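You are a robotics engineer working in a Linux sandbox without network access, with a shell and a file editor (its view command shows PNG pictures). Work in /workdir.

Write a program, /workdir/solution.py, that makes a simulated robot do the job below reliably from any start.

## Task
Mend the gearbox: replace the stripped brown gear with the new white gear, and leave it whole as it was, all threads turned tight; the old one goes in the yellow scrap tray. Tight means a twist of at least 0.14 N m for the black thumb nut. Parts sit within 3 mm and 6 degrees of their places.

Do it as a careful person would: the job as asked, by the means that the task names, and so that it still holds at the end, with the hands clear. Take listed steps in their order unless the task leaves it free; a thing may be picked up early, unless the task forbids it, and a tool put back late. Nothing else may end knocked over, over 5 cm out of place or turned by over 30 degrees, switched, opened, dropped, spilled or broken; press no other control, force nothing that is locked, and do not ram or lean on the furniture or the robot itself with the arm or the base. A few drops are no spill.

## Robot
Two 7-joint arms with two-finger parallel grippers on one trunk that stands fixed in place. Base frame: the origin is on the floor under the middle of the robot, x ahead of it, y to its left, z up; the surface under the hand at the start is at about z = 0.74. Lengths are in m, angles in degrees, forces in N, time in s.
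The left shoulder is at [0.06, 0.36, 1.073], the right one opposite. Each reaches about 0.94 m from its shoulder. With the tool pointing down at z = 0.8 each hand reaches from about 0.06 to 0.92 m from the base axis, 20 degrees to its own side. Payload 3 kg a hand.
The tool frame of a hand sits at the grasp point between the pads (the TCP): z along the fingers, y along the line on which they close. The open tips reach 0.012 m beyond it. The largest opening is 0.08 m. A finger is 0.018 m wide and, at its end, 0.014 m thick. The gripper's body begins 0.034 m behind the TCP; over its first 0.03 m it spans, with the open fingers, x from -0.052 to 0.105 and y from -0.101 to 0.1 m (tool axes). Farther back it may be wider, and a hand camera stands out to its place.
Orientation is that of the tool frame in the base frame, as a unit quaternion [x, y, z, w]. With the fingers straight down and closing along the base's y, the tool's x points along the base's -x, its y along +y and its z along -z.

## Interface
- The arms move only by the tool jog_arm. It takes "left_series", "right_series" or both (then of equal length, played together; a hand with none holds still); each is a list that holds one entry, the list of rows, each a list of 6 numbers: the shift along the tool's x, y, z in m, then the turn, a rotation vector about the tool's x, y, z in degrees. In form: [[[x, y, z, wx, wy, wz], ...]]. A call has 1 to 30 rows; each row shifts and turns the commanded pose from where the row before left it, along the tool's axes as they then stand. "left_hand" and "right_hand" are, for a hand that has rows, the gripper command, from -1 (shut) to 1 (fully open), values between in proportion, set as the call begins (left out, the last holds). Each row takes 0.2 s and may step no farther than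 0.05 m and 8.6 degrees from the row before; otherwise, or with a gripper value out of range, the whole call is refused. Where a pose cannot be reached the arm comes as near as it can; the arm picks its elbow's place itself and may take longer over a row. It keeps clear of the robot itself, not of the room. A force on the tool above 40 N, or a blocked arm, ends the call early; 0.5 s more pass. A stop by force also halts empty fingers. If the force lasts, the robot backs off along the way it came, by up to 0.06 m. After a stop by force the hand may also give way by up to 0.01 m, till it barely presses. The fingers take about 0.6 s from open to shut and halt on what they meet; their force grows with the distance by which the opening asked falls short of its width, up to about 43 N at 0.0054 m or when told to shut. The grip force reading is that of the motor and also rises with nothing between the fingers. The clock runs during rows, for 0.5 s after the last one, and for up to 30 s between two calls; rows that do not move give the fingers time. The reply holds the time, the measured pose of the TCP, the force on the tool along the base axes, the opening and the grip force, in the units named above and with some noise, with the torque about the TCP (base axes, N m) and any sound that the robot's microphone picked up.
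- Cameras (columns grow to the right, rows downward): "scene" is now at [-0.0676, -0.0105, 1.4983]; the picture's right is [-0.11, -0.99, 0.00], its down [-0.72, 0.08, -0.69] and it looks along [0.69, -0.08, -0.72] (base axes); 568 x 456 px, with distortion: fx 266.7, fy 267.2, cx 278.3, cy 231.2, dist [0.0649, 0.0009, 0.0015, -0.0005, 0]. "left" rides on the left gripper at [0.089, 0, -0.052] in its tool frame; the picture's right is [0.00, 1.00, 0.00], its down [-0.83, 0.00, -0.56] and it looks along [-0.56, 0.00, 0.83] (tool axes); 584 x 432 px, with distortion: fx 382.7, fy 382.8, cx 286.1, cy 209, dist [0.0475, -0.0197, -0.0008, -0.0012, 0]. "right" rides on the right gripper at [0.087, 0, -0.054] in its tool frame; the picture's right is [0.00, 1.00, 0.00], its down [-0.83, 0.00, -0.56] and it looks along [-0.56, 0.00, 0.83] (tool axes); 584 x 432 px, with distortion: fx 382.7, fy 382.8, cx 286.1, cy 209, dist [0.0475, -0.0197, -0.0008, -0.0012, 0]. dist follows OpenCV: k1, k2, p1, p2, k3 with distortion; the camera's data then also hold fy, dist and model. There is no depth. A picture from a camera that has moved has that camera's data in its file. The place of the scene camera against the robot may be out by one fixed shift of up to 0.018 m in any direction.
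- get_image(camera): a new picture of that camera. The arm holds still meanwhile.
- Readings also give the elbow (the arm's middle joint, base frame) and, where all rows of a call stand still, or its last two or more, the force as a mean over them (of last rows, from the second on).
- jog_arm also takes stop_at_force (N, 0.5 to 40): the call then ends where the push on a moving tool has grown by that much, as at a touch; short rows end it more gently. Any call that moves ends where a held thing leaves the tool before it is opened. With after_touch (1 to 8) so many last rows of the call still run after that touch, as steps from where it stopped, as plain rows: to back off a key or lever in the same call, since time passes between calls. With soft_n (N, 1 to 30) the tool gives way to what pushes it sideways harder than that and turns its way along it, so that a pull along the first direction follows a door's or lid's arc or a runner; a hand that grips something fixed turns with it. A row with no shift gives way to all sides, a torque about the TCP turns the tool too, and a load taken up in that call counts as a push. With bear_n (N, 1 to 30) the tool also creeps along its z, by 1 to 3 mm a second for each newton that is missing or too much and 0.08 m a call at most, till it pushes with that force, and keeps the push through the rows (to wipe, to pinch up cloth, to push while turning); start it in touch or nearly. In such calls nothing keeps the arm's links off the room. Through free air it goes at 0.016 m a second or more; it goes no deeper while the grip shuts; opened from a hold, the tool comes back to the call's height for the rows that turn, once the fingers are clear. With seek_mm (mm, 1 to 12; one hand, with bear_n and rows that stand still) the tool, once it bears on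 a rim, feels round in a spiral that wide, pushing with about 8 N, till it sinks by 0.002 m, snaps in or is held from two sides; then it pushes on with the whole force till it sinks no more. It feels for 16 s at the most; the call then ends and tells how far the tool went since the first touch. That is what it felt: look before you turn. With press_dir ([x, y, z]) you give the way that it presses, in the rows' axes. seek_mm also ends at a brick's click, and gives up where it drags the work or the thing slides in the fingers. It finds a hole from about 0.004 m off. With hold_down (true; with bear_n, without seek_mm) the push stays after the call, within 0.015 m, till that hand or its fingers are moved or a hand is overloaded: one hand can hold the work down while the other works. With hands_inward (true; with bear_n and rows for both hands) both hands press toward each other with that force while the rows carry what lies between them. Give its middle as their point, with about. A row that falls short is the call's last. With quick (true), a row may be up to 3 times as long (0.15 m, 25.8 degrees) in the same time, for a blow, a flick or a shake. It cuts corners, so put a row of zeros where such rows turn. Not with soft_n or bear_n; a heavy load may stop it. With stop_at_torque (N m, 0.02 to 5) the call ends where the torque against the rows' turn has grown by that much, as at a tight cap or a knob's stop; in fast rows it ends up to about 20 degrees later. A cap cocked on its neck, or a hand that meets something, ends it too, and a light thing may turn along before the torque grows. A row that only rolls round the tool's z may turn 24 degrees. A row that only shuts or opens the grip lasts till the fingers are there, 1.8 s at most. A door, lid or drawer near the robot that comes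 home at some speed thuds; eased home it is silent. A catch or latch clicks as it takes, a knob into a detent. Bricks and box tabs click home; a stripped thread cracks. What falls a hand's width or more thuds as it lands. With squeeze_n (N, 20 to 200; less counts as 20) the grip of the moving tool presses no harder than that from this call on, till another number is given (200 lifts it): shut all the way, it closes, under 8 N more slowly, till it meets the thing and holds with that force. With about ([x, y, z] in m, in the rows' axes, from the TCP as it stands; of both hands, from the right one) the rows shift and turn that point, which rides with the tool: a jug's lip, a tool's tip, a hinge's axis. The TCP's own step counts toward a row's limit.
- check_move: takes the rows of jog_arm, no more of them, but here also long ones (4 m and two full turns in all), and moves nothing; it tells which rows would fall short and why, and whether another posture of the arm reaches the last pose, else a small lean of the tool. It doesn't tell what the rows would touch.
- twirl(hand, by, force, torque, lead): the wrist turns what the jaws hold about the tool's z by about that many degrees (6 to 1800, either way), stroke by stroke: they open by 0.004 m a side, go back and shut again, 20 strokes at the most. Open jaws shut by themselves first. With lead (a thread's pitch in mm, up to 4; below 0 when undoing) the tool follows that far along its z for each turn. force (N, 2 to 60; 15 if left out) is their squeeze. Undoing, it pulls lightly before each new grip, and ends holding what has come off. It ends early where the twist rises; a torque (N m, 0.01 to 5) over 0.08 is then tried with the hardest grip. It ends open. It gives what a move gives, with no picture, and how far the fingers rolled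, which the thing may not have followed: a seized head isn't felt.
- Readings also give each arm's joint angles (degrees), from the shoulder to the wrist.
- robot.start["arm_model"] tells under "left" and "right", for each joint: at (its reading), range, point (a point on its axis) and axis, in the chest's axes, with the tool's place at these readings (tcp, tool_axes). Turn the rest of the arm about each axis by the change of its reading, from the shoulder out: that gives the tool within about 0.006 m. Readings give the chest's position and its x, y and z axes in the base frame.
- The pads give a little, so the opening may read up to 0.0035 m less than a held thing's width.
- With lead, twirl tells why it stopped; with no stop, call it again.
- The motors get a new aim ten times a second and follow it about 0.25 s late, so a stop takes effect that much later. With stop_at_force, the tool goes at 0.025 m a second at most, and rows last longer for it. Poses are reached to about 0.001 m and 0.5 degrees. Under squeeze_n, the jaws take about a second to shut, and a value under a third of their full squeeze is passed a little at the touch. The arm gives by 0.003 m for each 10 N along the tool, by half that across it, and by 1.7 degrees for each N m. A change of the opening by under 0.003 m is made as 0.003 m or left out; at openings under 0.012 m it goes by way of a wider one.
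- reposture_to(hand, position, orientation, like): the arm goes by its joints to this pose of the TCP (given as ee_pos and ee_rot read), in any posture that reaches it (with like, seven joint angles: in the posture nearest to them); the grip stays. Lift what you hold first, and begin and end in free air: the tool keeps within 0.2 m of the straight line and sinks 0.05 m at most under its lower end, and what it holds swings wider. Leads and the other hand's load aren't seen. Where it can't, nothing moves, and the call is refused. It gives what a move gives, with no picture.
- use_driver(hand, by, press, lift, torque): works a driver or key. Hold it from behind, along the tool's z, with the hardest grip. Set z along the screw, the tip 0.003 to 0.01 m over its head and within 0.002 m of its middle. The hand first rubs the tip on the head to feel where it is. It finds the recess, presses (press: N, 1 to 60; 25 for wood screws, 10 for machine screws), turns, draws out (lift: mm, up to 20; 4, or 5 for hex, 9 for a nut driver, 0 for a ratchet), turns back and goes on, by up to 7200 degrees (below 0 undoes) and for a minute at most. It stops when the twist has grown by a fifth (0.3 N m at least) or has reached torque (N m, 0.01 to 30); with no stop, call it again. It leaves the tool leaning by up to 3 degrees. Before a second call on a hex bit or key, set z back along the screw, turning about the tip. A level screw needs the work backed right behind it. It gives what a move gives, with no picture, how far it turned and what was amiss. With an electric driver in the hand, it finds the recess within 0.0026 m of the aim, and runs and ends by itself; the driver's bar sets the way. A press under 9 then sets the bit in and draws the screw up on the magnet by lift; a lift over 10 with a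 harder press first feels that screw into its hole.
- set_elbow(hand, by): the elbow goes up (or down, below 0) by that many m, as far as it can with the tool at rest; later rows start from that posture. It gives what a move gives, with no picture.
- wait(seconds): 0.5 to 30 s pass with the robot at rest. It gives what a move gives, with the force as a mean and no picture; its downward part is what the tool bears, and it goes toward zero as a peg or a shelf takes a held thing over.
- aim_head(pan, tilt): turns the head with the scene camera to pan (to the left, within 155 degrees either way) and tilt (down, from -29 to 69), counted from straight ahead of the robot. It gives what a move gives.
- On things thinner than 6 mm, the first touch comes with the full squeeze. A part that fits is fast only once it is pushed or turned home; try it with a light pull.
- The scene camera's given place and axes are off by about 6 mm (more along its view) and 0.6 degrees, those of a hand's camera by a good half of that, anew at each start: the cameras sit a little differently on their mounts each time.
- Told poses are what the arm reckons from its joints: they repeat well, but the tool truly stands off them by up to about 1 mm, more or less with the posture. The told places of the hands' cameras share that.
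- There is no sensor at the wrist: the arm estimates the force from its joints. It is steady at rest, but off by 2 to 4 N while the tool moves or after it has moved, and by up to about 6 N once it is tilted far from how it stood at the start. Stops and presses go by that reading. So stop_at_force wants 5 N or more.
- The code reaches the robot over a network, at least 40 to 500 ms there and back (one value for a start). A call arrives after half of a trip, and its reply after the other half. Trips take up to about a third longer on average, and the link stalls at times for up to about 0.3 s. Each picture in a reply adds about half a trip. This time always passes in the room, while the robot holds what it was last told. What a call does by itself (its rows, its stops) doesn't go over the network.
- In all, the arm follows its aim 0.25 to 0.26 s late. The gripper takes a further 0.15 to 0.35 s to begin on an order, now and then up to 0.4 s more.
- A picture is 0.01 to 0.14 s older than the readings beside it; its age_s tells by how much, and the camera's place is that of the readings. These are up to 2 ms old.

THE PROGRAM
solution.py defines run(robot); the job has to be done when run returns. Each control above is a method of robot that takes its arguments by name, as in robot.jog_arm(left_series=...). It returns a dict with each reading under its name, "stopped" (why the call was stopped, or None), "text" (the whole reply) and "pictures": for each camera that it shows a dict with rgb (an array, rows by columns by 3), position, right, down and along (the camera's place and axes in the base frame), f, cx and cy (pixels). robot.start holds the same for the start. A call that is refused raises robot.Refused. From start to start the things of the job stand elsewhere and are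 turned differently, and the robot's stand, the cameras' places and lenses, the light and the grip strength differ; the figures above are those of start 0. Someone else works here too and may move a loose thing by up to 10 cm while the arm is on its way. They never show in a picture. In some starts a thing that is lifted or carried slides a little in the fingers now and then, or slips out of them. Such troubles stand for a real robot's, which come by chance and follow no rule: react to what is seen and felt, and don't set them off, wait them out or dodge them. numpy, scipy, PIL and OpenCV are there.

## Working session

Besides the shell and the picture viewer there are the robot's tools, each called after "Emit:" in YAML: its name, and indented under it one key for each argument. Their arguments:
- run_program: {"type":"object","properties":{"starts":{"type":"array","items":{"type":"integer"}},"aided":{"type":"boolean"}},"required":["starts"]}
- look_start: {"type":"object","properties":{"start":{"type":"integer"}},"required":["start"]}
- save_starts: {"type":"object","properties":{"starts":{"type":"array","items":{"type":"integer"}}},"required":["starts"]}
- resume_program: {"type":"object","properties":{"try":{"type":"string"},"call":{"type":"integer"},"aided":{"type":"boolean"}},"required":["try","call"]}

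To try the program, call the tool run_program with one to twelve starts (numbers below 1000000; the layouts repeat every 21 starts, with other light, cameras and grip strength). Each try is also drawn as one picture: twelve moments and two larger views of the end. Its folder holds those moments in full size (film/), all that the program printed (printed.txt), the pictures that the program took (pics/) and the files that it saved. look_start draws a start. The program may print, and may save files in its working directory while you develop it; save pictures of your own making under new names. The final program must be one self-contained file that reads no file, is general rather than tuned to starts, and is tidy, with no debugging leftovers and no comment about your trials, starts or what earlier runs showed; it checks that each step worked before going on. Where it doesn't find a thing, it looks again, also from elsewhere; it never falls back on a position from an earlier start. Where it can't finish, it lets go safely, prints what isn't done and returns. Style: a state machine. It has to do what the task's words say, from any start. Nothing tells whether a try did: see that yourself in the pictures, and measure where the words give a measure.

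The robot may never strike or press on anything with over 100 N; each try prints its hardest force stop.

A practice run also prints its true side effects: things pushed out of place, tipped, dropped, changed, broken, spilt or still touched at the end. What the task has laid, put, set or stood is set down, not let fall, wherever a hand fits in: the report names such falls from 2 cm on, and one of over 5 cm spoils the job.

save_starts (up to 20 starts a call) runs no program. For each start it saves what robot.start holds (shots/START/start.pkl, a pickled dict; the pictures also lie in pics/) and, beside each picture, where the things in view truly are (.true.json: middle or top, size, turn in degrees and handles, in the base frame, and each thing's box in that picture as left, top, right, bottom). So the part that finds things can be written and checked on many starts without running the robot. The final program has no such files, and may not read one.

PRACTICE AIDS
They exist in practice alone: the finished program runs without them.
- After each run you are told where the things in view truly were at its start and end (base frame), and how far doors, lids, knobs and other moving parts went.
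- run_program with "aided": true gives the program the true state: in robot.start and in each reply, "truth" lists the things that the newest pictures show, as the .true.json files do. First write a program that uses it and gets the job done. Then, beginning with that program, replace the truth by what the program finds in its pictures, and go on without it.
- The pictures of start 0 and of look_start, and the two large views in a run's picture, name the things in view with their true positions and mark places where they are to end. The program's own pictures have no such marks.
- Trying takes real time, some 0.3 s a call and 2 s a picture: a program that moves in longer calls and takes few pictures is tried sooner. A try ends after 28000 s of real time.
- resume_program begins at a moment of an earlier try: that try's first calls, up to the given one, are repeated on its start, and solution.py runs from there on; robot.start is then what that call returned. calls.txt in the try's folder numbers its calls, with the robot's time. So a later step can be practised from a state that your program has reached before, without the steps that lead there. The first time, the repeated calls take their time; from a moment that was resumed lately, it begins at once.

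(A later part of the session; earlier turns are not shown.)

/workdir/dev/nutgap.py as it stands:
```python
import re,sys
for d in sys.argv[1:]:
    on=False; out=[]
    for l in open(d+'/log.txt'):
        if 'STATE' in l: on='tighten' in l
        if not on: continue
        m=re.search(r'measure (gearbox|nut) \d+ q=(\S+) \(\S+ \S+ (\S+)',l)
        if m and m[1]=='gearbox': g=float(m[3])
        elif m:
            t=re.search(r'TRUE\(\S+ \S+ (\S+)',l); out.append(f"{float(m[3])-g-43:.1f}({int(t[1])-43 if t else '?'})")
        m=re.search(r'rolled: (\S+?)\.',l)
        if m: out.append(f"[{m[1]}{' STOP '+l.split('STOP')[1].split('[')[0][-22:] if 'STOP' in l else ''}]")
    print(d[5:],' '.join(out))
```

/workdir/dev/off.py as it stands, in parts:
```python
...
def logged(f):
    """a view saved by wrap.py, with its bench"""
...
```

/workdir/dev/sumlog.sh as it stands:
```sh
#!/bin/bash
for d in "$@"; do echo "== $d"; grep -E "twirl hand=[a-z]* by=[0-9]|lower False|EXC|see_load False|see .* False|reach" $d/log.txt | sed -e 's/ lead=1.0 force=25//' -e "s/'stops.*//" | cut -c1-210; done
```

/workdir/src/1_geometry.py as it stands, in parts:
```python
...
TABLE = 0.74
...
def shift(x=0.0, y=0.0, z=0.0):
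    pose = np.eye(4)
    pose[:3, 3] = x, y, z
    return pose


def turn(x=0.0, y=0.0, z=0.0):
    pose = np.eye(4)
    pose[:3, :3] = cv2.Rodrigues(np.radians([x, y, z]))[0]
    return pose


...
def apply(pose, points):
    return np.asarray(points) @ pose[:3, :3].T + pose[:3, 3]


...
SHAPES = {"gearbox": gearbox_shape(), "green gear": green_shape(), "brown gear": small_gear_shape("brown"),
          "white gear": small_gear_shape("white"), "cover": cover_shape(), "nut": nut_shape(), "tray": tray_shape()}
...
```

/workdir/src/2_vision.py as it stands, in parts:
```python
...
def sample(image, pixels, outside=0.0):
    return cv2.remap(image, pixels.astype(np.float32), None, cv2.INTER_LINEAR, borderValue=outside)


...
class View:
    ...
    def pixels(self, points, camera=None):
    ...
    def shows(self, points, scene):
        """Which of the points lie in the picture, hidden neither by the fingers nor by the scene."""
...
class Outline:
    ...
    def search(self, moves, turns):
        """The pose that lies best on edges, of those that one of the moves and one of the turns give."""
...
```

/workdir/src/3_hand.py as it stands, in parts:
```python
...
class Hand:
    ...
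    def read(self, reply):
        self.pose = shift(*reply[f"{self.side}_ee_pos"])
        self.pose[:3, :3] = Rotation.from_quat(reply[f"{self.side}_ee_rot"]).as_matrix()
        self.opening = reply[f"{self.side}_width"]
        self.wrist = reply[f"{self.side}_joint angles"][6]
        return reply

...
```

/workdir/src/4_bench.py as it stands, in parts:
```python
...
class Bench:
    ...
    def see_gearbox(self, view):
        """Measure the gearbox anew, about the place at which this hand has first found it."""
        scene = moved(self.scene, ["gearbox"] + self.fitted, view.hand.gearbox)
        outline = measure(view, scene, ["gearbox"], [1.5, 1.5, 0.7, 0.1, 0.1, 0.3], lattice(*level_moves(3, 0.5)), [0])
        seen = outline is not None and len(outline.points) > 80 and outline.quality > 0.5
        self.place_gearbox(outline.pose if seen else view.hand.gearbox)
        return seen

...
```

Emit:
run_program:
  starts: [200,201,202,203,204,205,206,207,208,209,210,211]
  aided: true

```text
start 200: the program ran to its end; ended at 587 s after 144 calls; force stops 0; side effects: none; picture: runs/020_start200/film.png
truly, at the start (base frame, m): new white gear middle [0.63, 0.034, 0.751], turned 157.0 degrees; large green gear middle [0.735, 0.071, 0.766], turned -90.0 degrees; clear gearbox cover middle [0.735, 0.078, 0.788], turned -90.0 degrees; black thumb nut middle [0.735, 0.028, 0.79], turned -90.0 degrees; stripped brown gear middle [0.735, 0.102, 0.765], turned -90.0 degrees; scrap top [0.631, -0.133, 0.744], turned -95.0 degrees; yellow scrap tray middle [0.631, -0.133, 0.751], turned -95.0 degrees; white block middle [0.838, 0.244, 0.752], turned -22.0 degrees; orange block middle [0.843, 0.192, 0.752], turned -5.0 degrees; parts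 scale tare button middle [0.874, -0.275, 0.759], slid to -0.0 (shut 0.0, open 0.002); green block middle [0.843, 0.296, 0.752], turned -39.0 degrees; front carton flap middle [0.878, 0.437, 0.825], turned to 25.0 degrees (shut 180.0, open 0.0); blue block middle [0.885, 0.196, 0.752], turned -56.0 degrees
truly, at the end (base frame, m): new white gear middle [0.735, 0.102, 0.765], turned -131.0 degrees; large green gear middle [0.735, 0.071, 0.766], turned -105.0 degrees; clear gearbox cover middle [0.735, 0.078, 0.788], turned -90.0 degrees; black thumb nut middle [0.735, 0.028, 0.79], turned 98.0 degrees; stripped brown gear middle [0.63, -0.135, 0.755], turned -37.0 degrees; scrap top [0.631, -0.133, 0.744], turned -95.0 degrees
truly, parts that move: parts scale tare button slides from 0 (shut) to 2 (open) mm: -0 at the start, -0 to -0 on the way, -0 at the end; front carton flap turns from 180 (shut) to 0 (open) degrees: 25 at the start, 25 to 25 on the way, 25 at the end; belt speed dial turns from -120 (shut) to 120 (open) degrees: 0 at the start, 0 to 0 on the way, 0 at the end; belt toggle switch turns from 0 (shut) to 25 (open) degrees: 0 at the start, 0 to 0 on the way, 0 at the end; right carton flap turns from 180 (shut) to 0 (open) degrees: 38 at the start, 38 to 38 on the way, 38 at the end
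The gearbox is mended.
t 586.5

start 201: the program ran to its end; ended at 621 s after 144 calls; force stops 0; side effects: none; picture: runs/020_start201/film.png
truly, at the start (base frame, m): new white gear middle [0.798, 0.16, 0.751], turned -97.0 degrees; large green gear middle [0.785, 0.021, 0.766], turned -90.0 degrees; clear gearbox cover middle [0.785, 0.028, 0.788], turned -90.0 degrees; black thumb nut middle [0.785, -0.022, 0.79], turned -90.0 degrees; stripped brown gear middle [0.785, 0.052, 0.765], turned -90.0 degrees; scrap top [0.733, -0.128, 0.744], turned -60.0 degrees; white block middle [0.888, 0.194, 0.752], turned -22.0 degrees; green block middle [0.893, 0.246, 0.752], turned -39.0 degrees; yellow scrap tray middle [0.733, -0.128, 0.751], turned -60.0 degrees; orange block middle [0.893, 0.142, 0.752], turned -5.0 degrees; front carton flap middle [0.928, 0.387, 0.825], turned to 25.0 degrees (shut 180.0, open 0.0); red block middle [0.935, 0.25, 0.752], turned -90.0 degrees; yellow block middle [0.94, 0.198, 0.752], turned -73.0 degrees; blue block middle [0.935, 0.146, 0.752], turned -56.0 degrees
truly, at the end (base frame, m): new white gear middle [0.785, 0.052, 0.765], turned -41.0 degrees; large green gear middle [0.785, 0.021, 0.766], turned -120.0 degrees; clear gearbox cover middle [0.785, 0.028, 0.788], turned -90.0 degrees; stripped brown gear middle [0.732, -0.129, 0.755], turned -76.0 degrees; scrap top [0.733, -0.128, 0.744], turned -60.0 degrees
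truly, parts that move: front carton flap turns from 180 (shut) to 0 (open) degrees: 25 at the start, 25 to 25 on the way, 25 at the end; belt speed dial turns from -120 (shut) to 120 (open) degrees: 0 at the start, 0 to 0 on the way, 0 at the end; belt toggle switch turns from 0 (shut) to 25 (open) degrees: 0 at the start, 0 to 0 on the way, 0 at the end; parts scale tare button slides from 0 (shut) to 2 (open) mm: -0 at the start, -0 to -0 on the way, -0 at the end
The gearbox is mended.
t 621.0

start 202: the program ran to its end; ended at 634 s after 149 calls; force stops 0; side effects: none; picture: runs/020_start202/film.png
truly, at the start (base frame, m): new white gear middle [0.551, 0.067, 0.751], turned 32.0 degrees; large green gear middle [0.685, 0.021, 0.766], turned -90.0 degrees; clear gearbox cover middle [0.685, 0.028, 0.788], turned -90.0 degrees; black thumb nut middle [0.685, -0.022, 0.79], turned -90.0 degrees; stripped brown gear middle [0.685, 0.052, 0.765], turned -90.0 degrees; scrap top [0.661, -0.192, 0.744], turned -74.0 degrees; yellow scrap tray middle [0.661, -0.192, 0.751], turned -74.0 degrees; front carton flap middle [0.828, 0.387, 0.825], turned to 25.0 degrees (shut 180.0, open 0.0); green block middle [0.793, 0.246, 0.752], turned -39.0 degrees; white block middle [0.788, 0.194, 0.752], turned -22.0 degrees; right carton flap middle [0.902, 0.306, 0.827], turned to 38.0 degrees (shut 180.0, open 0.0); orange block middle [0.793, 0.142, 0.752], turned -5.0 degrees; red block middle [0.835, 0.25, 0.752], turned -90.0 degrees; parts scale tare button middle [0.824, -0.325, 0.759], slid to -0.0 (shut 0.0, open 0.002); yellow block middle [0.84, 0.198, 0.752], turned -73.0 degrees; blue block middle [0.835, 0.146, 0.752], turned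 -56.0 degrees
truly, at the end (base frame, m): new white gear middle [0.685, 0.052, 0.765], turned 33.0 degrees; large green gear middle [0.685, 0.021, 0.766], turned -105.0 degrees; clear gearbox cover middle [0.685, 0.028, 0.788], turned -90.0 degrees; black thumb nut middle [0.685, -0.022, 0.79], turned 82.0 degrees; stripped brown gear middle [0.659, -0.191, 0.755], turned -115.0 degrees; scrap top [0.661, -0.192, 0.744], turned -74.0 degrees
truly, parts that move: front carton flap turns from 180 (shut) to 0 (open) degrees: 25 at the start, 25 to 25 on the way, 25 at the end; right carton flap turns from 180 (shut) to 0 (open) degrees: 38 at the start, 38 to 38 on the way, 38 at the end; parts scale tare button slides from 0 (shut) to 2 (open) mm: -0 at the start, -0 to -0 on the way, -0 at the end; belt speed dial turns from -120 (shut) to 120 (open) degrees: 0 at the start, 0 to 0 on the way, 0 at the end; belt toggle switch turns from 0 (shut) to 25 (open) degrees: 0 at the start, 0 to 0 on the way, 0 at the end
The gearbox is mended.
t 634.2

start 203: the program ran to its end; ended at 602 s after 146 calls; force stops 0; side effects: none; picture: runs/020_start203/film.png
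truly, at the start (base frame, m): new white gear middle [0.629, 0.176, 0.751], turned -16.0 degrees; large green gear middle [0.735, -0.029, 0.766], turned -90.0 degrees; clear gearbox cover middle [0.735, -0.022, 0.788], turned -90.0 degrees; black thumb nut middle [0.735, -0.072, 0.79], turned -90.0 degrees; stripped brown gear middle [0.735, 0.002, 0.765], turned -90.0 degrees; scrap top [0.622, -0.039, 0.744], turned 71.0 degrees; yellow scrap tray middle [0.622, -0.039, 0.751], turned 71.0 degrees; cross screwdriver middle [0.845, -0.16, 0.755], turned -82.0 degrees; white block middle [0.838, 0.144, 0.752], turned -22.0 degrees
truly, at the end (base frame, m): new white gear middle [0.735, 0.002, 0.765], turned -17.0 degrees; large green gear middle [0.735, -0.029, 0.766], turned -45.0 degrees; clear gearbox cover middle [0.735, -0.022, 0.788], turned -90.0 degrees; black thumb nut middle [0.735, -0.072, 0.79], turned 164.0 degrees; stripped brown gear middle [0.62, -0.04, 0.755], turned -93.0 degrees; scrap top [0.622, -0.039, 0.744], turned 71.0 degrees
truly, parts that move: belt speed dial turns from -120 (shut) to 120 (open) degrees: 0 at the start, 0 to 0 on the way, 0 at the end; belt toggle switch turns from 0 (shut) to 25 (open) degrees: 0 at the start, 0 to 0 on the way, 0 at the end; parts scale tare button slides from 0 (shut) to 2 (open) mm: -0 at the start, -0 to -0 on the way, -0 at the end
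While trying to tighten the thumb nut: the nut does not show on its stud.
The gearbox is mended.
t 601.6

start 204: the program ran to its end; ended at 590 s after 138 calls; force stops 0; side effects: none; picture: runs/020_start204/film.png
truly, at the start (base frame, m): new white gear middle [0.785, 0.364, 0.751], turned 5.0 degrees; large green gear middle [0.785, 0.121, 0.766], turned -90.0 degrees; clear gearbox cover middle [0.785, 0.128, 0.788], turned -90.0 degrees; black thumb nut middle [0.785, 0.078, 0.79], turned -90.0 degrees; stripped brown gear middle [0.785, 0.152, 0.765], turned -90.0 degrees; scrap top [0.664, 0.176, 0.744], turned -21.0 degrees; yellow scrap tray middle [0.664, 0.176, 0.751], turned -21.0 degrees
truly, at the end (base frame, m): new white gear middle [0.785, 0.152, 0.765], turned 41.0 degrees; large green gear middle [0.785, 0.121, 0.766], turned -105.0 degrees; clear gearbox cover middle [0.785, 0.128, 0.788], turned -90.0 degrees; black thumb nut middle [0.785, 0.078, 0.79], turned -74.0 degrees; stripped brown gear middle [0.664, 0.177, 0.755], turned -21.0 degrees; scrap top [0.664, 0.176, 0.744], turned -21.0 degrees
truly, parts that move: belt speed dial turns from -120 (shut) to 120 (open) degrees: 0 at the start, 0 to 0 on the way, 0 at the end; belt toggle switch turns from 0 (shut) to 25 (open) degrees: 0 at the start, 0 to 0 on the way, 0 at the end; right carton flap turns from 180 (shut) to 0 (open) degrees: 38 at the start, 38 to 38 on the way, 38 at the end; back carton flap turns from 180 (shut) to 0 (open) degrees: 68 at the start, 68 to 68 on the way, 68 at the end
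The gearbox is mended.
t 589.5

start 205: the program ran to its end; ended at 598 s after 143 calls; force stops 0; side effects: none; picture: runs/020_start205/film.png
truly, at the start (base frame, m): new white gear middle [0.747, 0.124, 0.751], turned 160.0 degrees; large green gear middle [0.785, 0.021, 0.766], turned -90.0 degrees; clear gearbox cover middle [0.785, 0.028, 0.788], turned -90.0 degrees; black thumb nut middle [0.785, -0.022, 0.79], turned -90.0 degrees; stripped brown gear middle [0.785, 0.052, 0.765], turned -90.0 degrees; scrap top [0.769, -0.217, 0.744], turned -121.0 degrees; yellow scrap tray middle [0.769, -0.217, 0.751], turned -121.0 degrees
truly, at the end (base frame, m): new white gear middle [0.785, 0.052, 0.765], turned 90.0 degrees; large green gear middle [0.785, 0.021, 0.766], turned -105.0 degrees; clear gearbox cover middle [0.785, 0.028, 0.788], turned -90.0 degrees; black thumb nut middle [0.785, -0.022, 0.79], turned 102.0 degrees; stripped brown gear middle [0.769, -0.216, 0.755], turned -120.0 degrees; scrap top [0.77, -0.217, 0.744], turned -121.0 degrees
truly, parts that move: belt speed dial turns from -120 (shut) to 120 (open) degrees: 0 at the start, 0 to 0 on the way, 0 at the end; belt toggle switch turns from 0 (shut) to 25 (open) degrees: 0 at the start, 0 to 0 on the way, 0 at the end; parts scale tare button slides from 0 (shut) to 2 (open) mm: -0 at the start, -0 to -0 on the way, -0 at the end
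The gearbox is mended.
t 597.8

start 206: the program ran to its end; ended at 600 s after 138 calls; force stops 0; side effects: none; picture: runs/020_start206/film.png
truly, at the start (base frame, m): new white gear middle [0.656, 0.252, 0.751], turned 50.0 degrees; large green gear middle [0.735, 0.121, 0.766], turned -90.0 degrees; clear gearbox cover middle [0.735, 0.128, 0.788], turned -90.0 degrees; black thumb nut middle [0.735, 0.078, 0.79], turned -90.0 degrees; stripped brown gear middle [0.735, 0.152, 0.765], turned -90.0 degrees; scrap top [0.65, -0.045, 0.744], turned -113.0 degrees; yellow scrap tray middle [0.65, -0.045, 0.751], turned -113.0 degrees; parts scale tare button middle [0.874, -0.225, 0.759], slid to -0.0 (shut 0.0, open 0.002); cross screwdriver middle [0.845, -0.01, 0.755], turned -82.0 degrees; parts scale middle [0.96, -0.17, 0.749], turned -90.0 degrees
truly, at the end (base frame, m): new white gear middle [0.735, 0.152, 0.765], turned 98.0 degrees; large green gear middle [0.735, 0.121, 0.766], turned -105.0 degrees; clear gearbox cover middle [0.735, 0.128, 0.788], turned -90.0 degrees; black thumb nut middle [0.735, 0.078, 0.79], turned -79.0 degrees; stripped brown gear middle [0.65, -0.044, 0.755], turned -23.0 degrees; scrap top [0.65, -0.045, 0.744], turned -113.0 degrees
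truly, parts that move: parts scale tare button slides from 0 (shut) to 2 (open) mm: -0 at the start, -0 to -0 on the way, -0 at the end; belt speed dial turns from -120 (shut) to 120 (open) degrees: 0 at the start, 0 to 0 on the way, 0 at the end; belt toggle switch turns from 0 (shut) to 25 (open) degrees: 0 at the start, 0 to 0 on the way, 0 at the end
The gearbox is mended.
t 600.4

start 207: the program ran to its end; ended at 616 s after 142 calls; force stops 0; side effects: none; picture: runs/020_start207/film.png
truly, at the start (base frame, m): new white gear middle [0.709, 0.138, 0.751], turned 21.0 degrees; large green gear middle [0.735, -0.079, 0.766], turned -90.0 degrees; clear gearbox cover middle [0.735, -0.072, 0.788], turned -90.0 degrees; black thumb nut middle [0.735, -0.122, 0.79], turned -90.0 degrees; stripped brown gear middle [0.735, -0.048, 0.765], turned -90.0 degrees; scrap top [0.659, -0.241, 0.744], turned -66.0 degrees; front carton flap middle [0.878, 0.287, 0.825], turned to 25.0 degrees (shut 180.0, open 0.0); yellow scrap tray middle [0.659, -0.241, 0.751], turned -66.0 degrees; green block middle [0.843, 0.146, 0.752], turned -39.0 degrees; white block middle [0.838, 0.094, 0.752], turned -22.0 degrees; right carton flap middle [0.952, 0.206, 0.827], turned to 38.0 degrees (shut 180.0, open 0.0); red block middle [0.885, 0.15, 0.752], turned -90.0 degrees; orange block middle [0.843, 0.042, 0.752], turned -5.0 degrees; sixth signal lead middle [0.892, 0.377, 0.75]; yellow block middle [0.89, 0.098, 0.752], turned -73.0 degrees
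truly, at the end (base frame, m): new white gear middle [0.735, -0.048, 0.765], turned -49.0 degrees; large green gear middle [0.735, -0.079, 0.766], turned -150.0 degrees; clear gearbox cover middle [0.735, -0.072, 0.788], turned -90.0 degrees; black thumb nut middle [0.735, -0.122, 0.79], turned 118.0 degrees; stripped brown gear middle [0.658, -0.24, 0.755], turned -124.0 degrees; scrap top [0.659, -0.241, 0.744], turned -66.0 degrees; yellow scrap tray middle [0.659, -0.241, 0.751], turned -66.0 degrees
truly, parts that move: front carton flap turns from 180 (shut) to 0 (open) degrees: 25 at the start, 25 to 25 on the way, 25 at the end; right carton flap turns from 180 (shut) to 0 (open) degrees: 38 at the start, 38 to 38 on the way, 38 at the end; belt speed dial turns from -120 (shut) to 120 (open) degrees: 0 at the start, 0 to 0 on the way, 0 at the end; belt toggle switch turns from 0 (shut) to 25 (open) degrees: 0 at the start, 0 to 0 on the way, 0 at the end; parts scale tare button slides from 0 (shut) to 2 (open) mm: -0 at the start, -0 to -0 on the way, -0 at the end
The gearbox is mended.
t 615.4

start 208: the program ran to its end; ended at 595 s after 145 calls; force stops 0; side effects: none; picture: runs/020_start208/film.png
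truly, at the start (base frame, m): new white gear middle [0.685, -0.129, 0.751], turned 173.0 degrees; large green gear middle [0.735, 0.021, 0.766], turned -90.0 degrees; clear gearbox cover middle [0.735, 0.028, 0.788], turned -90.0 degrees; black thumb nut middle [0.735, -0.022, 0.79], turned -90.0 degrees; stripped brown gear middle [0.735, 0.052, 0.765], turned -90.0 degrees; scrap top [0.709, 0.189, 0.744], turned -79.0 degrees; yellow scrap tray middle [0.709, 0.189, 0.751], turned -79.0 degrees; front carton flap middle [0.878, 0.387, 0.825], turned to 25.0 degrees (shut 180.0, open 0.0); parts scale tare button middle [0.874, -0.325, 0.759], slid to -0.0 (shut 0.0, open 0.002); cross screwdriver middle [0.845, -0.11, 0.755], turned -82.0 degrees; green block middle [0.843, 0.246, 0.752], turned -39.0 degrees; white block middle [0.838, 0.194, 0.752], turned -22.0 degrees; right carton flap middle [0.952, 0.306, 0.827], turned to 38.0 degrees (shut 180.0, open 0.0); red block middle [0.885, 0.25, 0.752], turned -90.0 degrees; parts scale middle [0.96, -0.27, 0.749], turned -90.0 degrees; orange block middle [0.843, 0.142, 0.752], turned -5.0 degrees
truly, at the end (base frame, m): new white gear middle [0.735, 0.052, 0.765], turned 123.0 degrees; large green gear middle [0.735, 0.021, 0.766], turned -90.0 degrees; clear gearbox cover middle [0.735, 0.029, 0.788], turned -90.0 degrees; black thumb nut middle [0.735, -0.022, 0.79], turned -56.0 degrees; stripped brown gear middle [0.708, 0.186, 0.755], turned -6.0 degrees; scrap top [0.71, 0.189, 0.744], turned -79.0 degrees
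truly, parts that move: front carton flap turns from 180 (shut) to 0 (open) degrees: 25 at the start, 25 to 25 on the way, 25 at the end; parts scale tare button slides from 0 (shut) to 2 (open) mm: -0 at the start, -0 to -0 on the way, -0 at the end; right carton flap turns from 180 (shut) to 0 (open) degrees: 38 at the start, 38 to 38 on the way, 38 at the end; belt speed dial turns from -120 (shut) to 120 (open) degrees: 0 at the start, 0 to 0 on the way, 0 at the end; belt toggle switch turns from 0 (shut) to 25 (open) degrees: 0 at the start, 0 to 0 on the way, 0 at the end
The gearbox is mended.
t 595.3

start 209: the program ran to its end; ended at 587 s after 149 calls; force stops 0; side effects: none; picture: runs/020_start209/film.png
truly, at the start (base frame, m): new white gear middle [0.76, 0.24, 0.751], turned 66.0 degrees; large green gear middle [0.735, 0.021, 0.766], turned -90.0 degrees; clear gearbox cover middle [0.735, 0.028, 0.788], turned -90.0 degrees; black thumb nut middle [0.735, -0.022, 0.79], turned -90.0 degrees; stripped brown gear middle [0.735, 0.052, 0.765], turned -90.0 degrees; scrap top [0.675, -0.168, 0.744], turned -126.0 degrees; yellow scrap tray middle [0.675, -0.168, 0.751], turned -126.0 degrees; cross screwdriver middle [0.845, -0.11, 0.755], turned -82.0 degrees; front carton flap middle [0.878, 0.387, 0.825], turned to 25.0 degrees (shut 180.0, open 0.0); green block middle [0.843, 0.246, 0.752], turned -39.0 degrees; white block middle [0.838, 0.194, 0.752], turned -22.0 degrees
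truly, at the end (base frame, m): new white gear middle [0.735, 0.052, 0.765], turned 115.0 degrees; large green gear middle [0.735, 0.021, 0.766], turned -105.0 degrees; clear gearbox cover middle [0.735, 0.028, 0.788], turned -90.0 degrees; black thumb nut middle [0.735, -0.022, 0.79], turned 101.0 degrees; stripped brown gear middle [0.674, -0.17, 0.755], turned -125.0 degrees; scrap top [0.675, -0.168, 0.744], turned -126.0 degrees
truly, parts that move: front carton flap turns from 180 (shut) to 0 (open) degrees: 25 at the start, 25 to 25 on the way, 25 at the end; belt speed dial turns from -120 (shut) to 120 (open) degrees: 0 at the start, 0 to 0 on the way, 0 at the end; belt toggle switch turns from 0 (shut) to 25 (open) degrees: 0 at the start, 0 to 0 on the way, 0 at the end; right carton flap turns from 180 (shut) to 0 (open) degrees: 38 at the start, 38 to 38 on the way, 38 at the end; parts scale tare button slides from 0 (shut) to 2 (open) mm: -0 at the start, -0 to -0 on the way, -0 at the end
While trying to fit the green gear: the fingers have not closed on the green gear.
The gearbox is mended.
t 587.4

start 210: the program ran to its end; ended at 600 s after 141 calls; force stops 0; side effects: none; picture: runs/020_start210/film.png
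truly, at the start (base frame, m): new white gear middle [0.629, 0.123, 0.751], turned -67.0 degrees; large green gear middle [0.735, 0.021, 0.766], turned -90.0 degrees; clear gearbox cover middle [0.735, 0.028, 0.788], turned -90.0 degrees; black thumb nut middle [0.735, -0.022, 0.79], turned -90.0 degrees; stripped brown gear middle [0.735, 0.052, 0.765], turned -90.0 degrees; scrap top [0.666, -0.131, 0.744], turned -66.0 degrees; yellow scrap tray middle [0.666, -0.131, 0.751], turned -66.0 degrees; cross screwdriver middle [0.845, -0.11, 0.755], turned -82.0 degrees; parts scale tare button middle [0.874, -0.325, 0.759], slid to -0.0 (shut 0.0, open 0.002); front carton flap middle [0.878, 0.387, 0.825], turned to 25.0 degrees (shut 180.0, open 0.0); parts scale middle [0.96, -0.27, 0.749], turned -90.0 degrees; green block middle [0.843, 0.246, 0.752], turned -39.0 degrees; white block middle [0.838, 0.194, 0.752], turned -22.0 degrees
truly, at the end (base frame, m): new white gear middle [0.735, 0.052, 0.765], turned -8.0 degrees; large green gear middle [0.735, 0.021, 0.765], turned -105.0 degrees; clear gearbox cover middle [0.735, 0.028, 0.788], turned -90.0 degrees; black thumb nut middle [0.735, -0.022, 0.79], turned 121.0 degrees; stripped brown gear middle [0.665, -0.131, 0.755], turned -33.0 degrees; scrap top [0.667, -0.131, 0.744], turned -66.0 degrees
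truly, parts that move: parts scale tare button slides from 0 (shut) to 2 (open) mm: -0 at the start, -0 to -0 on the way, -0 at the end; front carton flap turns from 180 (shut) to 0 (open) degrees: 25 at the start, 25 to 25 on the way, 25 at the end; belt speed dial turns from -120 (shut) to 120 (open) degrees: 0 at the start, 0 to 0 on the way, 0 at the end; belt toggle switch turns from 0 (shut) to 25 (open) degrees: 0 at the start, 0 to 0 on the way, 0 at the end; right carton flap turns from 180 (shut) to 0 (open) degrees: 38 at the start, 38 to 38 on the way, 38 at the end
The gearbox is mended.
t 600.4

start 211: the program ran to its end; ended at 605 s after 145 calls; force stops 0; side effects: none; picture: runs/020_start211/film.png
truly, at the start (base frame, m): new white gear middle [0.674, 0.087, 0.751], turned 99.0 degrees; large green gear middle [0.785, 0.071, 0.766], turned -90.0 degrees; clear gearbox cover middle [0.785, 0.078, 0.788], turned -90.0 degrees; black thumb nut middle [0.785, 0.028, 0.79], turned -90.0 degrees; stripped brown gear middle [0.785, 0.102, 0.765], turned -90.0 degrees; scrap top [0.753, -0.12, 0.744], turned -60.0 degrees; yellow scrap tray middle [0.753, -0.12, 0.751], turned -60.0 degrees; cross screwdriver middle [0.895, -0.06, 0.755], turned -82.0 degrees; parts scale tare button middle [0.924, -0.275, 0.759], slid to -0.0 (shut 0.0, open 0.002); front carton flap middle [0.928, 0.437, 0.825], turned to 25.0 degrees (shut 180.0, open 0.0)
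truly, at the end (base frame, m): new white gear middle [0.785, 0.102, 0.765], turned 172.0 degrees; large green gear middle [0.785, 0.071, 0.766], turned -105.0 degrees; clear gearbox cover middle [0.785, 0.078, 0.788], turned -90.0 degrees; black thumb nut middle [0.785, 0.028, 0.79], turned -99.0 degrees; stripped brown gear middle [0.751, -0.12, 0.755], turned -60.0 degrees; scrap top [0.753, -0.12, 0.744], turned -60.0 degrees
truly, parts that move: parts scale tare button slides from 0 (shut) to 2 (open) mm: -0 at the start, -0 to -0 on the way, -0 at the end; front carton flap turns from 180 (shut) to 0 (open) degrees: 25 at the start, 25 to 25 on the way, 25 at the end; belt speed dial turns from -120 (shut) to 120 (open) degrees: 0 at the start, 0 to 0 on the way, 0 at the end; belt toggle switch turns from 0 (shut) to 25 (open) degrees: 0 at the start, 0 to 0 on the way, 0 at the end; right carton flap turns from 180 (shut) to 0 (open) degrees: 38 at the start, 38 to 38 on the way, 38 at the end; back carton flap turns from 180 (shut) to 0 (open) degrees: 68 at the start, 68 to 68 on the way, 68 at the end; left carton flap turns from 180 (shut) to 0 (open) degrees: -0 at the start, -0 to -0 on the way, -0 at the end
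The gearbox is mended.
t 605.0
```

```bash
cd /workdir; python dev/nutgap.py runs/020_*; grep -B8 -A10 "EXC" runs/020_start203/log.txt | cut -c1-220; dev/sumlog.sh runs/020_start* | grep -v twirl; grep -A14 "EXC" runs/020_start209/log.txt | grep -v jog | cut -c1-200
```

```text
020_start200 3.9(4) [1010] 0.8(1) 1.1(1) [515 STOP  the torque asked for ] -0.2(0)
020_start201 3.9(4) [1000] 0.5(1) 1.0(1) [558 STOP  the torque asked for ] -0.7(0)
020_start202 4.0(4) [1110] 1.2(1) 0.6(1) [405 STOP  the torque asked for ] -1.0(0)
020_start203 3.8(4) [1010] 0.4(1) 1.0(1) [511 STOP  the torque asked for ] 0.1(0) 0.2(0) [129 STOP  the torque asked for ] 0.0(0)
020_start204 3.7(4) [1100] 1.6(1) 0.6(1) [385 STOP  the torque asked for ] -0.2(0)
020_start205 3.7(4) [1000] 0.4(1) 1.0(1) [707 STOP  the torque asked for ] -0.4(0)
020_start206 3.3(4) [1110] 0.6(1) 0.5(1) [482 STOP  the torque asked for ] -0.2(0)
020_start207 3.4(4) [1020] 0.4(1) 0.9(1) [527 STOP  the torque asked for ] -0.5(0)
020_start208 4.0(4) [1100] 0.4(1) 0.8(1) [472 STOP  the torque asked for ] -1.3(0)
020_start209 4.3(4) [1100] 0.8(1) 0.7(1) [641 STOP  the torque asked for ] -0.3(0)
020_start210 4.8(4) [1010] 0.4(1) 1.5(1) [691 STOP  the torque asked for ] 0.2(0)
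020_start211 3.5(4) [1100] 0.9(1) 0.5(1) [435 STOP  the torque asked for ] -0.3(0)
 509.0 #132     see nut True ['white gear', 'green gear', 'cover', 'nut'] 0.0s
 511.8 #133     jog_arm right_series=10 stop_at_force=8.0 -> 735.6 -71.4 59.6 w=32.4 f=[-0.9, -1.5, 0.7] j7=2.4  
 560.1 #134     twirl hand=right by=1800 lead=1.0 force=25 torque=0.3 -> 735.6 -72.2 58.7 w=32.2 f=[0.1, 0.1, -0.1] j7=-23.4 STOP the twist at the wrist rose to the torque asked for ['fingers rolled: 511.0', 'strokes: 6'
 561.3 #135     jog_arm right_series=3 -> 735.9 -71.7 103.7 w=32.2 f=[-0.9, -0.7, -1.7] j7=-23.6  
 561.3 #136   LOOK v042 right (735.9 -72.0 103.4 h51.7 t0.3) load None
 561.3 #136       measure gearbox 166 q=0.77 (735.5 -29.8 0.5 h-0.1 t0.1) from (735.5 -29.6 0.4 h-0.1 t0.0) 
 561.3 #136       measure nut 79 q=0.81 (735.1 -72.9 43.6 h-3.2 t0.1) from (735.4 -72.9 46.4 h-0.1 t0.1) TRUE(735 -72 43 y167 t0)
 561.3 #136     see nut False ['white gear', 'green gear', 'cover', 'nut'] 0.1s
 561.3 #136 !!! EXC Setback('the nut does not show on its stud')
 561.3 #136 STATE recover
 561.3 #136 STATE tighten
 561.3 #136   choose nut 2.1 right (735.4 -72.8 59.4 h23.0 t0.2) 0.0s
 563.3 #137     jog_arm right_series=5 right_hand=-0.2 -> 735.1 -73.2 105.0 w=32.2 f=[-1.3, -0.7, -1.1] j7=2.5  
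 563.3 #138   LOOK v043 right (735.2 -73.5 104.9 h23.0 t0.5) load None
 563.3 #138       measure gearbox 169 q=0.86 (735.7 -29.6 0.6 h-0.1 t0.1) from (735.5 -29.6 0.4 h-0.1 t0.0) 
 563.3 #138       measure nut 79 q=0.78 (735.3 -72.8 43.8 h-3.7 t0.1) from (735.6 -72.7 46.5 h-0.1 t0.1) TRUE(735 -72 43 y167 t0)
 563.3 #138     see nut True ['white gear', 'green gear', 'cover', 'nut'] 0.0s
 566.1 #139     jog_arm right_series=10 stop_at_force=8.0 -> 735.4 -72.6 58.5 w=32.2 f=[-0.7, -0.1, -0.2] j7=2.8  
 594.5 #140     twirl hand=right by=1800 lead=1.0 force=25 torque=0.3 -> 735.1 -73.0 58.4 w=32.0 f=[-1.2, -0.2, -0.2] j7=-43.1 STOP the twist at the wrist rose to the torque asked for ['fingers rolled: 129.0', 'strokes: 
== runs/020_start200
== runs/020_start201
== runs/020_start202
 353.3 #86    lower False off [-0.32 -0.72 13.75]
== runs/020_start203
 561.3 #136     see nut False ['white gear', 'green gear', 'cover', 'nut'] 0.1s
 561.3 #136 !!! EXC Setback('the nut does not show on its stud')
== runs/020_start204
== runs/020_start205
== runs/020_start206
== runs/020_start207
== runs/020_start208
== runs/020_start209
 329.0 #92  !!! EXC Setback('the fingers have not closed on the green gear')
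== runs/020_start210
== runs/020_start211
 319.0 #72      see_load False [ -3.92   0.18 -25.25] tilt 18.3 0.8s
 329.0 #92  !!! EXC Setback('the fingers have not closed on the green gear')
 329.0 #92  STATE recover
 330.3 #93  STATE fit_green
 330.3 #93    choose green gear 0.8 left (600.7 -98.8 28.5 h-50.3 t0.3) 0.3s
 331.6 #95    LOOK v029 left (600.8 -98.6 82.3 h-50.6 t0.3) load None
 331.6 #95        measure green gear 184 q=0.87 (569.8 -44.1 0.8 h0.5 t0.1) from (572.0 -48.0 0.0 h-0.0 t0.0) TRUE(570 -44 0 y-90 t0)
 331.6 #95      see green gear True ['white gear'] 0.3s
 331.6 #95    choose green gear 1.3 left (569.9 -44.1 29.0 h-38.4 t0.1) 0.3s
 333.5 #97    LOOK v030 left (569.4 -44.2 81.3 h-38.4 t0.2) load None
 333.5 #97        measure green gear 259 q=0.87 (569.5 -44.0 0.4 h0.4 t0.4) from (569.8 -44.1 0.8 h0.5 t0.1) TRUE(570 -44 0 y-90 t0)
 333.5 #97      see green gear True ['white gear'] 0.2s
```

```bash
cd /workdir && grep -B26 -A22 "lower False" runs/020_start202/log.txt | grep -v "q=0.4" | cut -c1-200; grep -B8 -A8 "see_load False" runs/020_start211/log.txt | cut -c1-200; ls -la --time-style=full-iso runs/020_start200/v001.pkl runs/020_start211/film.png runs/019_start107/film.png runs/016_start107/film.png
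```

```text
 332.0 #77        measure gearbox 85 q=0.94 (684.2 21.3 0.8 h0.1 t0.0) from (684.9 21.0 0.3 h0.1 t0.1) 
 332.0 #77        measure white gear 257 q=0.83 (551.4 67.4 0.3 h-0.7 t0.1) from (550.7 67.4 -0.1 h-0.6 t0.1) TRUE(551 67 0 y32 t0)
 332.0 #77      see white gear True [] 0.1s
 336.4 #78      jog_arm right_series=13 stop_at_force=8.0 -> 551.5 67.0 23.3 w=24.2 f=[-0.6, 0.3, 0.4] j7=7.2  
 338.4 #79      jog_arm right_series=3 right_hand=-1.0 -> 551.4 67.0 23.6 w=12.0 f=[-0.6, 0.2, 0.7] j7=7.2  
 342.1 #80      jog_arm right_series=14 stop_at_force=12 -> 551.6 67.1 93.2 w=12.0 f=[1.7, -2.4, -0.7] j7=6.2  
 344.2 #81      jog_arm right_series=6 -> 684.2 51.0 94.0 w=12.0 f=[0.6, -1.8, -1.1] j7=-3.5  
 344.2 #82    LOOK v026 right (684.5 51.6 94.0 h41.6 t0.0) load white gear
 344.2 #82        measure white gear 134 q=0.65 (684.5 51.5 71.0 h0.1 t0.3) from (684.7 51.9 70.7 h-0.0 t0.1) TRUE(684 51 70 y33 t0)
 344.2 #82        measure white gear 134 q=0.69 (684.7 51.7 71.0 h0.1 t1.2) from (686.3 53.1 70.8 h0.1 t5.0) TRUE(684 51 70 y33 t0)
 344.2 #82        measure white gear 134 q=0.68 (684.6 51.6 71.0 h0.1 t0.8) from (684.8 51.8 70.7 h-0.0 t0.1) TRUE(684 51 70 y33 t0)
 344.2 #82        measure white gear 133 q=0.68 (684.4 51.4 71.1 h0.1 t0.1) from (683.3 50.4 70.8 h0.1 t5.0) TRUE(684 51 70 y33 t0)
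 344.2 #82      see_load True [ -0.11  -0.09 -22.97] tilt 0.3 0.8s
 344.2 #82        measure gearbox 205 q=0.90 (685.4 21.1 0.2 h0.0 t0.1) from (684.9 21.0 0.3 h0.1 t0.1) 
 347.1 #83      jog_arm right_series=2 -> 685.1 51.3 70.5 w=12.0 f=[1.3, -1.3, -0.9] j7=-3.7  
 347.1 #84    LOOK v027 right (685.2 52.4 70.9 h41.6 t0.5) load white gear
 347.1 #84        measure white gear 133 q=0.73 (684.9 52.3 47.9 h-0.0 t0.3) from (684.9 52.3 47.9 h0.1 t0.3) TRUE(685 52 47 y33 t0)
 347.1 #84        measure white gear 134 q=0.73 (685.2 52.6 47.9 h0.0 t0.9) from (686.4 53.7 48.0 h0.2 t4.9) TRUE(685 52 47 y33 t0)
 347.1 #84        measure white gear 133 q=0.74 (685.0 52.4 47.9 h0.0 t0.3) from (684.9 52.4 47.9 h0.1 t0.3) TRUE(685 52 47 y33 t0)
 347.1 #84        measure white gear 133 q=0.68 (684.6 52.2 48.0 h0.2 t0.9) from (683.4 51.0 48.0 h0.2 t5.1) TRUE(685 52 47 y33 t0)
 347.1 #84      see_load True [ -0.12  -0.1  -22.96] tilt 0.3 0.8s
 347.1 #84        measure gearbox 174 q=0.77 (685.4 21.3 0.5 h-0.0 t0.1) from (684.9 21.0 0.3 h0.1 t0.1) 
 350.9 #85      jog_arm right_series=19 stop_at_force=7 -> 685.2 51.8 63.0 w=12.0 f=[0.6, -1.0, -0.1] j7=-3.5 STOP stopped in row 7 (right hand): the force on the tool changed by as much as was asked;
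 353.3 #86      jog_arm right_series=15 stop_at_force=7 -> 685.3 51.8 51.2 w=12.0 f=[-0.4, -1.6, -0.6] j7=-3.5 STOP stopped in row 8 (right hand): the force on the tool changed by as much as was asked
 353.3 #86    lower False off [-0.32 -0.72 13.75]
 355.2 #87      jog_arm right_series=5 stop_at_force=12 -> 686.3 52.0 75.6 w=12.0 f=[0.6, 0.6, 0.7] j7=-3.6  
 356.6 #88      jog_arm right_series=2 -> 685.7 52.2 71.8 w=12.0 f=[0.7, 0.2, 1.1] j7=-3.5  
 356.6 #89    LOOK v028 right (685.5 52.7 71.8 h41.6 t0.4) load white gear
 356.6 #89        measure white gear 133 q=0.76 (685.3 52.5 48.9 h0.0 t0.0) from (685.3 52.5 48.9 h-0.0 t0.1) TRUE(685 52 48 y33 t0)
 356.6 #89        measure white gear 133 q=0.80 (685.6 52.8 48.9 h0.1 t1.0) from (686.8 53.9 48.9 h0.1 t4.9) TRUE(685 52 48 y33 t0)
 356.6 #89        measure white gear 133 q=0.76 (685.4 52.6 48.9 h0.1 t0.3) from (685.3 52.6 48.9 h-0.0 t0.1) TRUE(685 52 48 y33 t0)
 356.6 #89        measure white gear 133 q=0.73 (685.2 52.4 48.9 h-0.0 t0.4) from (683.8 51.2 49.0 h0.1 t5.1) TRUE(685 52 48 y33 t0)
 356.6 #89      see_load True [ -0.11  -0.1  -22.91] tilt 0.4 0.8s
 356.6 #89        measure gearbox 176 q=0.75 (685.2 21.1 0.3 h-0.0 t0.1) from (684.9 21.0 0.3 h0.1 t0.1) 
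 360.5 #90      jog_arm right_series=19 stop_at_force=7 -> 685.5 51.9 62.6 w=12.0 f=[-1.1, 0.5, 0.8] j7=-3.5 STOP stopped in row 7 (right hand): the force on the tool changed by as much as was asked; 
 364.4 #91      jog_arm right_series=15 stop_at_force=7 -> 685.0 52.0 37.4 w=12.0 f=[1.3, -1.5, 0.4] j7=-3.6 STOP stopped in row 15 (right hand): the force on the tool changed by as much as was asked;
 364.4 #91    lower True off [-0.39 -0.14  0.12]
 366.2 #92      jog_arm right_series=3 right_hand=-0.4 -> 685.0 52.0 37.3 w=23.9 f=[1.4, -0.5, 0.3] j7=-3.6  
 367.9 #93      jog_arm right_series=4 -> 685.2 52.5 82.8 w=23.9 f=[1.4, -0.6, -0.3] j7=-3.7  
 367.9 #94    LOOK v029 right (685.6 52.8 82.4 h41.6 t0.5) load None
 367.9 #94        measure gearbox 221 q=0.89 (685.4 21.0 0.1 h0.1 t0.1) from (684.9 21.0 0.3 h0.1 t0.1) 
 367.9 #94        measure white gear 242 q=0.77 (685.0 52.1 14.4 h0.3 t0.2) from (685.0 51.9 14.3 h-0.0 t0.4) TRUE(685 52 14 y33 t0)
 367.9 #94      see white gear True ['white gear'] 0.1s
 367.9 #94  STATE fit_green
 367.9 #94    choose green gear 1.8 left (590.2 -8.8 28.6 h-34.8 t0.2) 0.3s
 373.1 #95      jog_arm right_series=15 -> 419.8 -460.3 310.4 w=23.9 f=[0.2, -1.7, 1.1] j7=-11.2  
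 311.5 #68      jog_arm left_series=9 stop_at_force=8.0 -> 782.1 104.8 39.6 w=23.8 f=[-0.2, 1.3, -0.3] j7=-36.1  
 313.2 #69      jog_arm left_series=3 left_hand=-1.0 -> 782.1 105.0 39.8 w=12.2 f=[0.2, 1.5, -0.1] j7=-36.5  
 316.4 #70      jog_arm left_series=12 stop_at_force=12 -> 782.6 104.7 94.8 w=12.2 f=[-0.4, 0.7, -1.2] j7=-35.7  
 319.0 #71      jog_arm left_series=9 -> 748.2 -119.1 94.7 w=12.2 f=[0.7, 0.6, -0.7] j7=17.5  
 319.0 #72    LOOK v022 left (748.4 -118.6 94.7 h-20.2 t18.3) load brown gear
 319.0 #72        measure brown gear 151 q=0.47 (752.2 -120.0 69.4 h30.1 t0.1) from (752.4 -119.8 69.5 h29.6 t0.2) TRUE(752 -120 68 y-60 t1)
 319.0 #72        measure brown gear 150 q=0.47 (752.3 -120.1 69.3 h30.0 t0.1) from (752.4 -120.0 69.5 h29.6 t0.2) TRUE(752 -120 68 y-60 t1)
 319.0 #72        measure brown gear 151 q=0.43 (753.6 -120.2 68.7 h26.2 t2.9) from (750.3 -119.2 69.3 h29.5 t5.0) TRUE(752 -120 68 y-60 t1)
 319.0 #72      see_load False [ -3.92   0.18 -25.25] tilt 18.3 0.8s
 319.0 #72        measure tray 63 q=0.65 (751.7 -118.8 -0.4 h119.1 t0.3) from (751.4 -120.1 -0.4 h119.7 t0.5) TRUE(753 -120 0 y-60 t0)
 319.0 #72      see tray True [] 0.0s
 324.6 #73      jog_arm left_series=19 stop_at_force=7 -> 747.1 -119.1 29.9 w=12.2 f=[1.8, -0.1, 5.2] j7=18.2  
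 324.6 #73    lower True off [-0.37 -0.38  0.69]
 326.7 #74      jog_arm left_series=3 left_hand=-0.4 -> 747.0 -118.9 29.9 w=24.3 f=[0.4, 0.4, -0.3] j7=18.2  
 328.2 #75      jog_arm left_series=4 -> 746.8 -118.8 78.0 w=24.3 f=[-0.2, -0.4, -1.0] j7=17.9  
 328.2 #76    LOOK v023 left (747.1 -118.7 78.0 h-19.8 t18.1) load None
 328.2 #76        measure brown gear 236 q=0.68 (750.6 -120.4 4.8 h30.1 t0.3) from (751.1 -120.5 4.7 h30.1 t0.3) TRUE(751 -120 4 y-60 t0)
-rw-r--r-- 1 agent agent 1194944 1970-01-01 00:00:00.000000000 +0000 runs/016_start107/film.png
-rw-r--r-- 1 agent agent 1149683 1970-01-01 00:00:00.000000000 +0000 runs/019_start107/film.png
-rw-r--r-- 1 agent agent  350179 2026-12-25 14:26:48.011451363 +0000 runs/020_start200/v001.pkl
-rw-r--r-- 1 agent agent 1180335 1970-01-01 00:00:00.000000000 +0000 runs/020_start211/film.png
```

```bash
cd /workdir && cat > dev/t22.py <<'E'
exec(open('/workdir/dev/off.py').read())
import re,collections
S=collections.defaultdict(list)
for d in sorted(glob.glob('runs/01[45]_start*')+glob.glob('runs/020_start*')):
    cur=None; last={}
    for l in open(d+'/log.txt'):
        m=re.search(r'LOOK (v\d+)',l)
        if m: cur=m[1]; last={}
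        m=re.search(r'measure (\w+(?: gear)?) \d+ q=(\S+) \((\S+) (\S+) (\S+) h(\S+) .*TRUE\((\S+) (\S+) ',l)
        if m and np.hypot(float(m[3])-float(m[7]),float(m[4])-float(m[8]))<9: last[m[1]]=(float(m[2]),shift(float(m[3])/1000,float(m[4])/1000,float(m[5])/1000+TABLE)@turn(z=float(m[6])))
        m=re.search(r' see (\w+(?: gear)?) (True|False)',l)
        if m and m[1] in last:
            name=m[1]; v=logged(f'{d}/{cur}.pkl'); v.bench.see_gearbox(v); scene={**v.bench.scene,name:last[name][1]}
            colour,_,points=SHAPES[name].patches[0]; points=apply(scene[name],points)
            points=points[v.shows(points,{k:p for k,p in scene.items() if k!=name})]
            px=v.pixels(points)[None]
            S[name].append((sample(v.colour(colour),px).mean(),last[name][0],*[np.median(sample(t,px)) for t in v.tones],f'{d[5:]}/{cur}'))
pickle.dump(dict(S),open('tmp/colours.pkl','wb'))
for n,r in S.items():
    a=np.array([x[:5] for x in r]); print(n,len(r),'min',a.min(0),'max',a.max(0))
    for x in sorted(r)[:5]: print('    ',np.array(x[:5]),x[5])
E
time python dev/t22.py
```

```text
white gear 99 min [ 0.95  0.77 -0.06 -0.15  0.15] max [ 1.    0.95  0.28 -0.12  0.19]
     [ 0.95  0.81  0.17 -0.14  0.17] 015_start120/v027
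     [ 0.96  0.86 -0.01 -0.13  0.16] 014_start4/v036
     [ 0.97  0.86  0.15 -0.13  0.16] 020_start209/v027
     [ 0.97  0.85  0.11 -0.14  0.17] 020_start203/v027
     [ 0.97  0.84  0.15 -0.13  0.16] 015_start113/v027
tray 129 min [ 0.72  0.64 -1.08  0.09 -1.14] max [ 1.    0.95 -0.55  0.19 -0.58]
     [ 0.72  0.78 -1.03  0.17 -0.88] 015_start116/v042
     [ 0.76  0.82 -0.97  0.16 -0.91] 015_start116/v020
     [ 0.78  0.75 -0.96  0.17 -0.87] 015_start116/v008
     [ 0.82  0.82 -1.02  0.16 -0.86] 020_start203/v045
     [ 0.82  0.91 -0.94  0.14 -0.91] 014_start7/v042
nut 272 min [ 0.33  0.65 -1.63 -0.17  0.17] max [ 1.    0.89 -0.66 -0.1   0.24]
     [ 0.33  0.81 -0.66 -0.15  0.19] 020_start203/v042
     [ 0.59  0.73 -0.72 -0.15  0.2 ] 020_start202/v014
     [ 0.68  0.71 -0.75 -0.14  0.19] 015_start108/v011
     [ 0.69  0.78 -0.76 -0.14  0.19] 015_start108/v012
     [ 0.69  0.78 -0.76 -0.13  0.2 ] 015_start118/v040
cover 128 min [ 1.    0.79 -1.42 -0.15  0.18] max [ 1.    0.96 -0.99 -0.12  0.22]
     [ 1.    0.92 -1.34 -0.14  0.18] 015_start111/v035
     [ 1.    0.79 -1.22 -0.14  0.19] 014_start0/v032
     [ 1.    0.79 -1.21 -0.13  0.2 ] 015_start107/v016
     [ 1.    0.79 -1.2  -0.14  0.19] 014_start0/v016
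     [ 1.    0.79 -1.   -0.14  0.19] 015_start115/v016
green gear 131 min [ 1.    0.75 -0.73 -0.79 -0.09] max [ 1.    0.89 -0.12 -0.42  0.05]
     [ 1.    0.75 -0.6  -0.72 -0.06] 020_start200/v017
     [ 1.    0.75 -0.6  -0.75 -0.07] 020_start200/v031
     [ 1.    0.75 -0.54 -0.73 -0.06] 020_start207/v031
     [ 1.    0.75 -0.47 -0.69 -0.06] 015_start115/v017
     [ 1.    0.76 -0.62 -0.68 -0.06] 014_start19/v020
brown gear 96 min [ 0.92  0.55 -0.5   0.01 -0.33] max [ 1.    0.84 -0.11  0.05 -0.22]
     [ 0.92  0.63 -0.33  0.03 -0.28] 020_start211/v021
     [ 0.93  0.65 -0.22  0.04 -0.28] 014_start16/v023
     [ 0.95  0.68 -0.35  0.04 -0.29] 020_start211/v023
     [ 0.96  0.66 -0.31  0.03 -0.24] 015_start119/v022
     [ 0.96  0.67 -0.28  0.02 -0.22] 015_start108/v023
real	1m54.315s
user	1m47.299s
sys	0m6.525s
```

```bash
cd /workdir && cat > dev/slides.py <<'E'
import re,sys
nom={'nut':15,'cover':20,'green':28.2,'brown':23,'white':23}
for d in sys.argv[1:]:
    out=[]; z=None; grip=None
    for l in open(d+'/log.txt'):
        m=re.search(r'LOOK v(\d+) \w+ \(\S+ \S+ (\S+) h\S+ t(\S+)\) load (\w+)',l)
        if m: load=m[4]; t=float(m[3]); n=m[1]; tr=None
        m=re.search(r'TRUE\(\S+ \S+ (\S+) y\S+ t(\S+)\)',l)
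        if m and tr is None: tr=m[2]
        m=re.search(r'see_load (\w+) \[\s*(\S+)\s+(\S+)\s+(\S+)\s*\] tilt (\S+)',l)
        if m:
            dz=-float(m[4])-nom[load]-(0 if t<3 else 0.1*t); dt=float(m[5])-t
            if abs(dz)>1.1 or abs(dt)>1.5 or (t<3 and abs(float(m[2]))>1.4) or m[1]!='True' or (tr and float(tr)>1.5): out.append(f'{load}@v{n}:{m[1][0]} dx{m[2]} dz{dz:.1f} dt{dt:.1f} T{tr}')
    if out: print(d[5:],' | '.join(out))
E
python dev/slides.py runs/01[45]_* runs/020_*
```

```text
014_start12 cover@v015:T dx-1.51 dz2.3 dt0.9 T1 | brown@v023:T dx-5.52 dz2.6 dt-0.2 T0
015_start108 cover@v035:T dx-0.14 dz5.1 dt1.4 T4 | cover@v036:T dx-0.18 dz5.1 dt-0.4 T3
015_start111 nut@v037:T dx0.23 dz-1.3 dt0.6 T1 | nut@v038:T dx0.16 dz-1.3 dt-0.3 T1
015_start118 nut@v013:T dx-0.01 dz1.4 dt0.2 T0
015_start119 green@v019:T dx0.52 dz0.0 dt0.4 T2 | nut@v038:T dx1.93 dz-0.1 dt0.0 T1 | nut@v039:T dx1.68 dz-0.3 dt-0.4 T1
015_start120 brown@v022:T dx0.23 dz1.4 dt-0.2 T1
020_start206 nut@v012:T dx0.04 dz-1.2 dt0.8 T1 | nut@v037:T dx0. dz-1.1 dt0.0 T0 | nut@v038:T dx-0.11 dz-1.2 dt-0.1 T0
020_start210 green@v029:T dx0.27 dz-0.3 dt2.1 T2
020_start211 brown@v022:F dx-3.92 dz0.4 dt0.0 T1
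```

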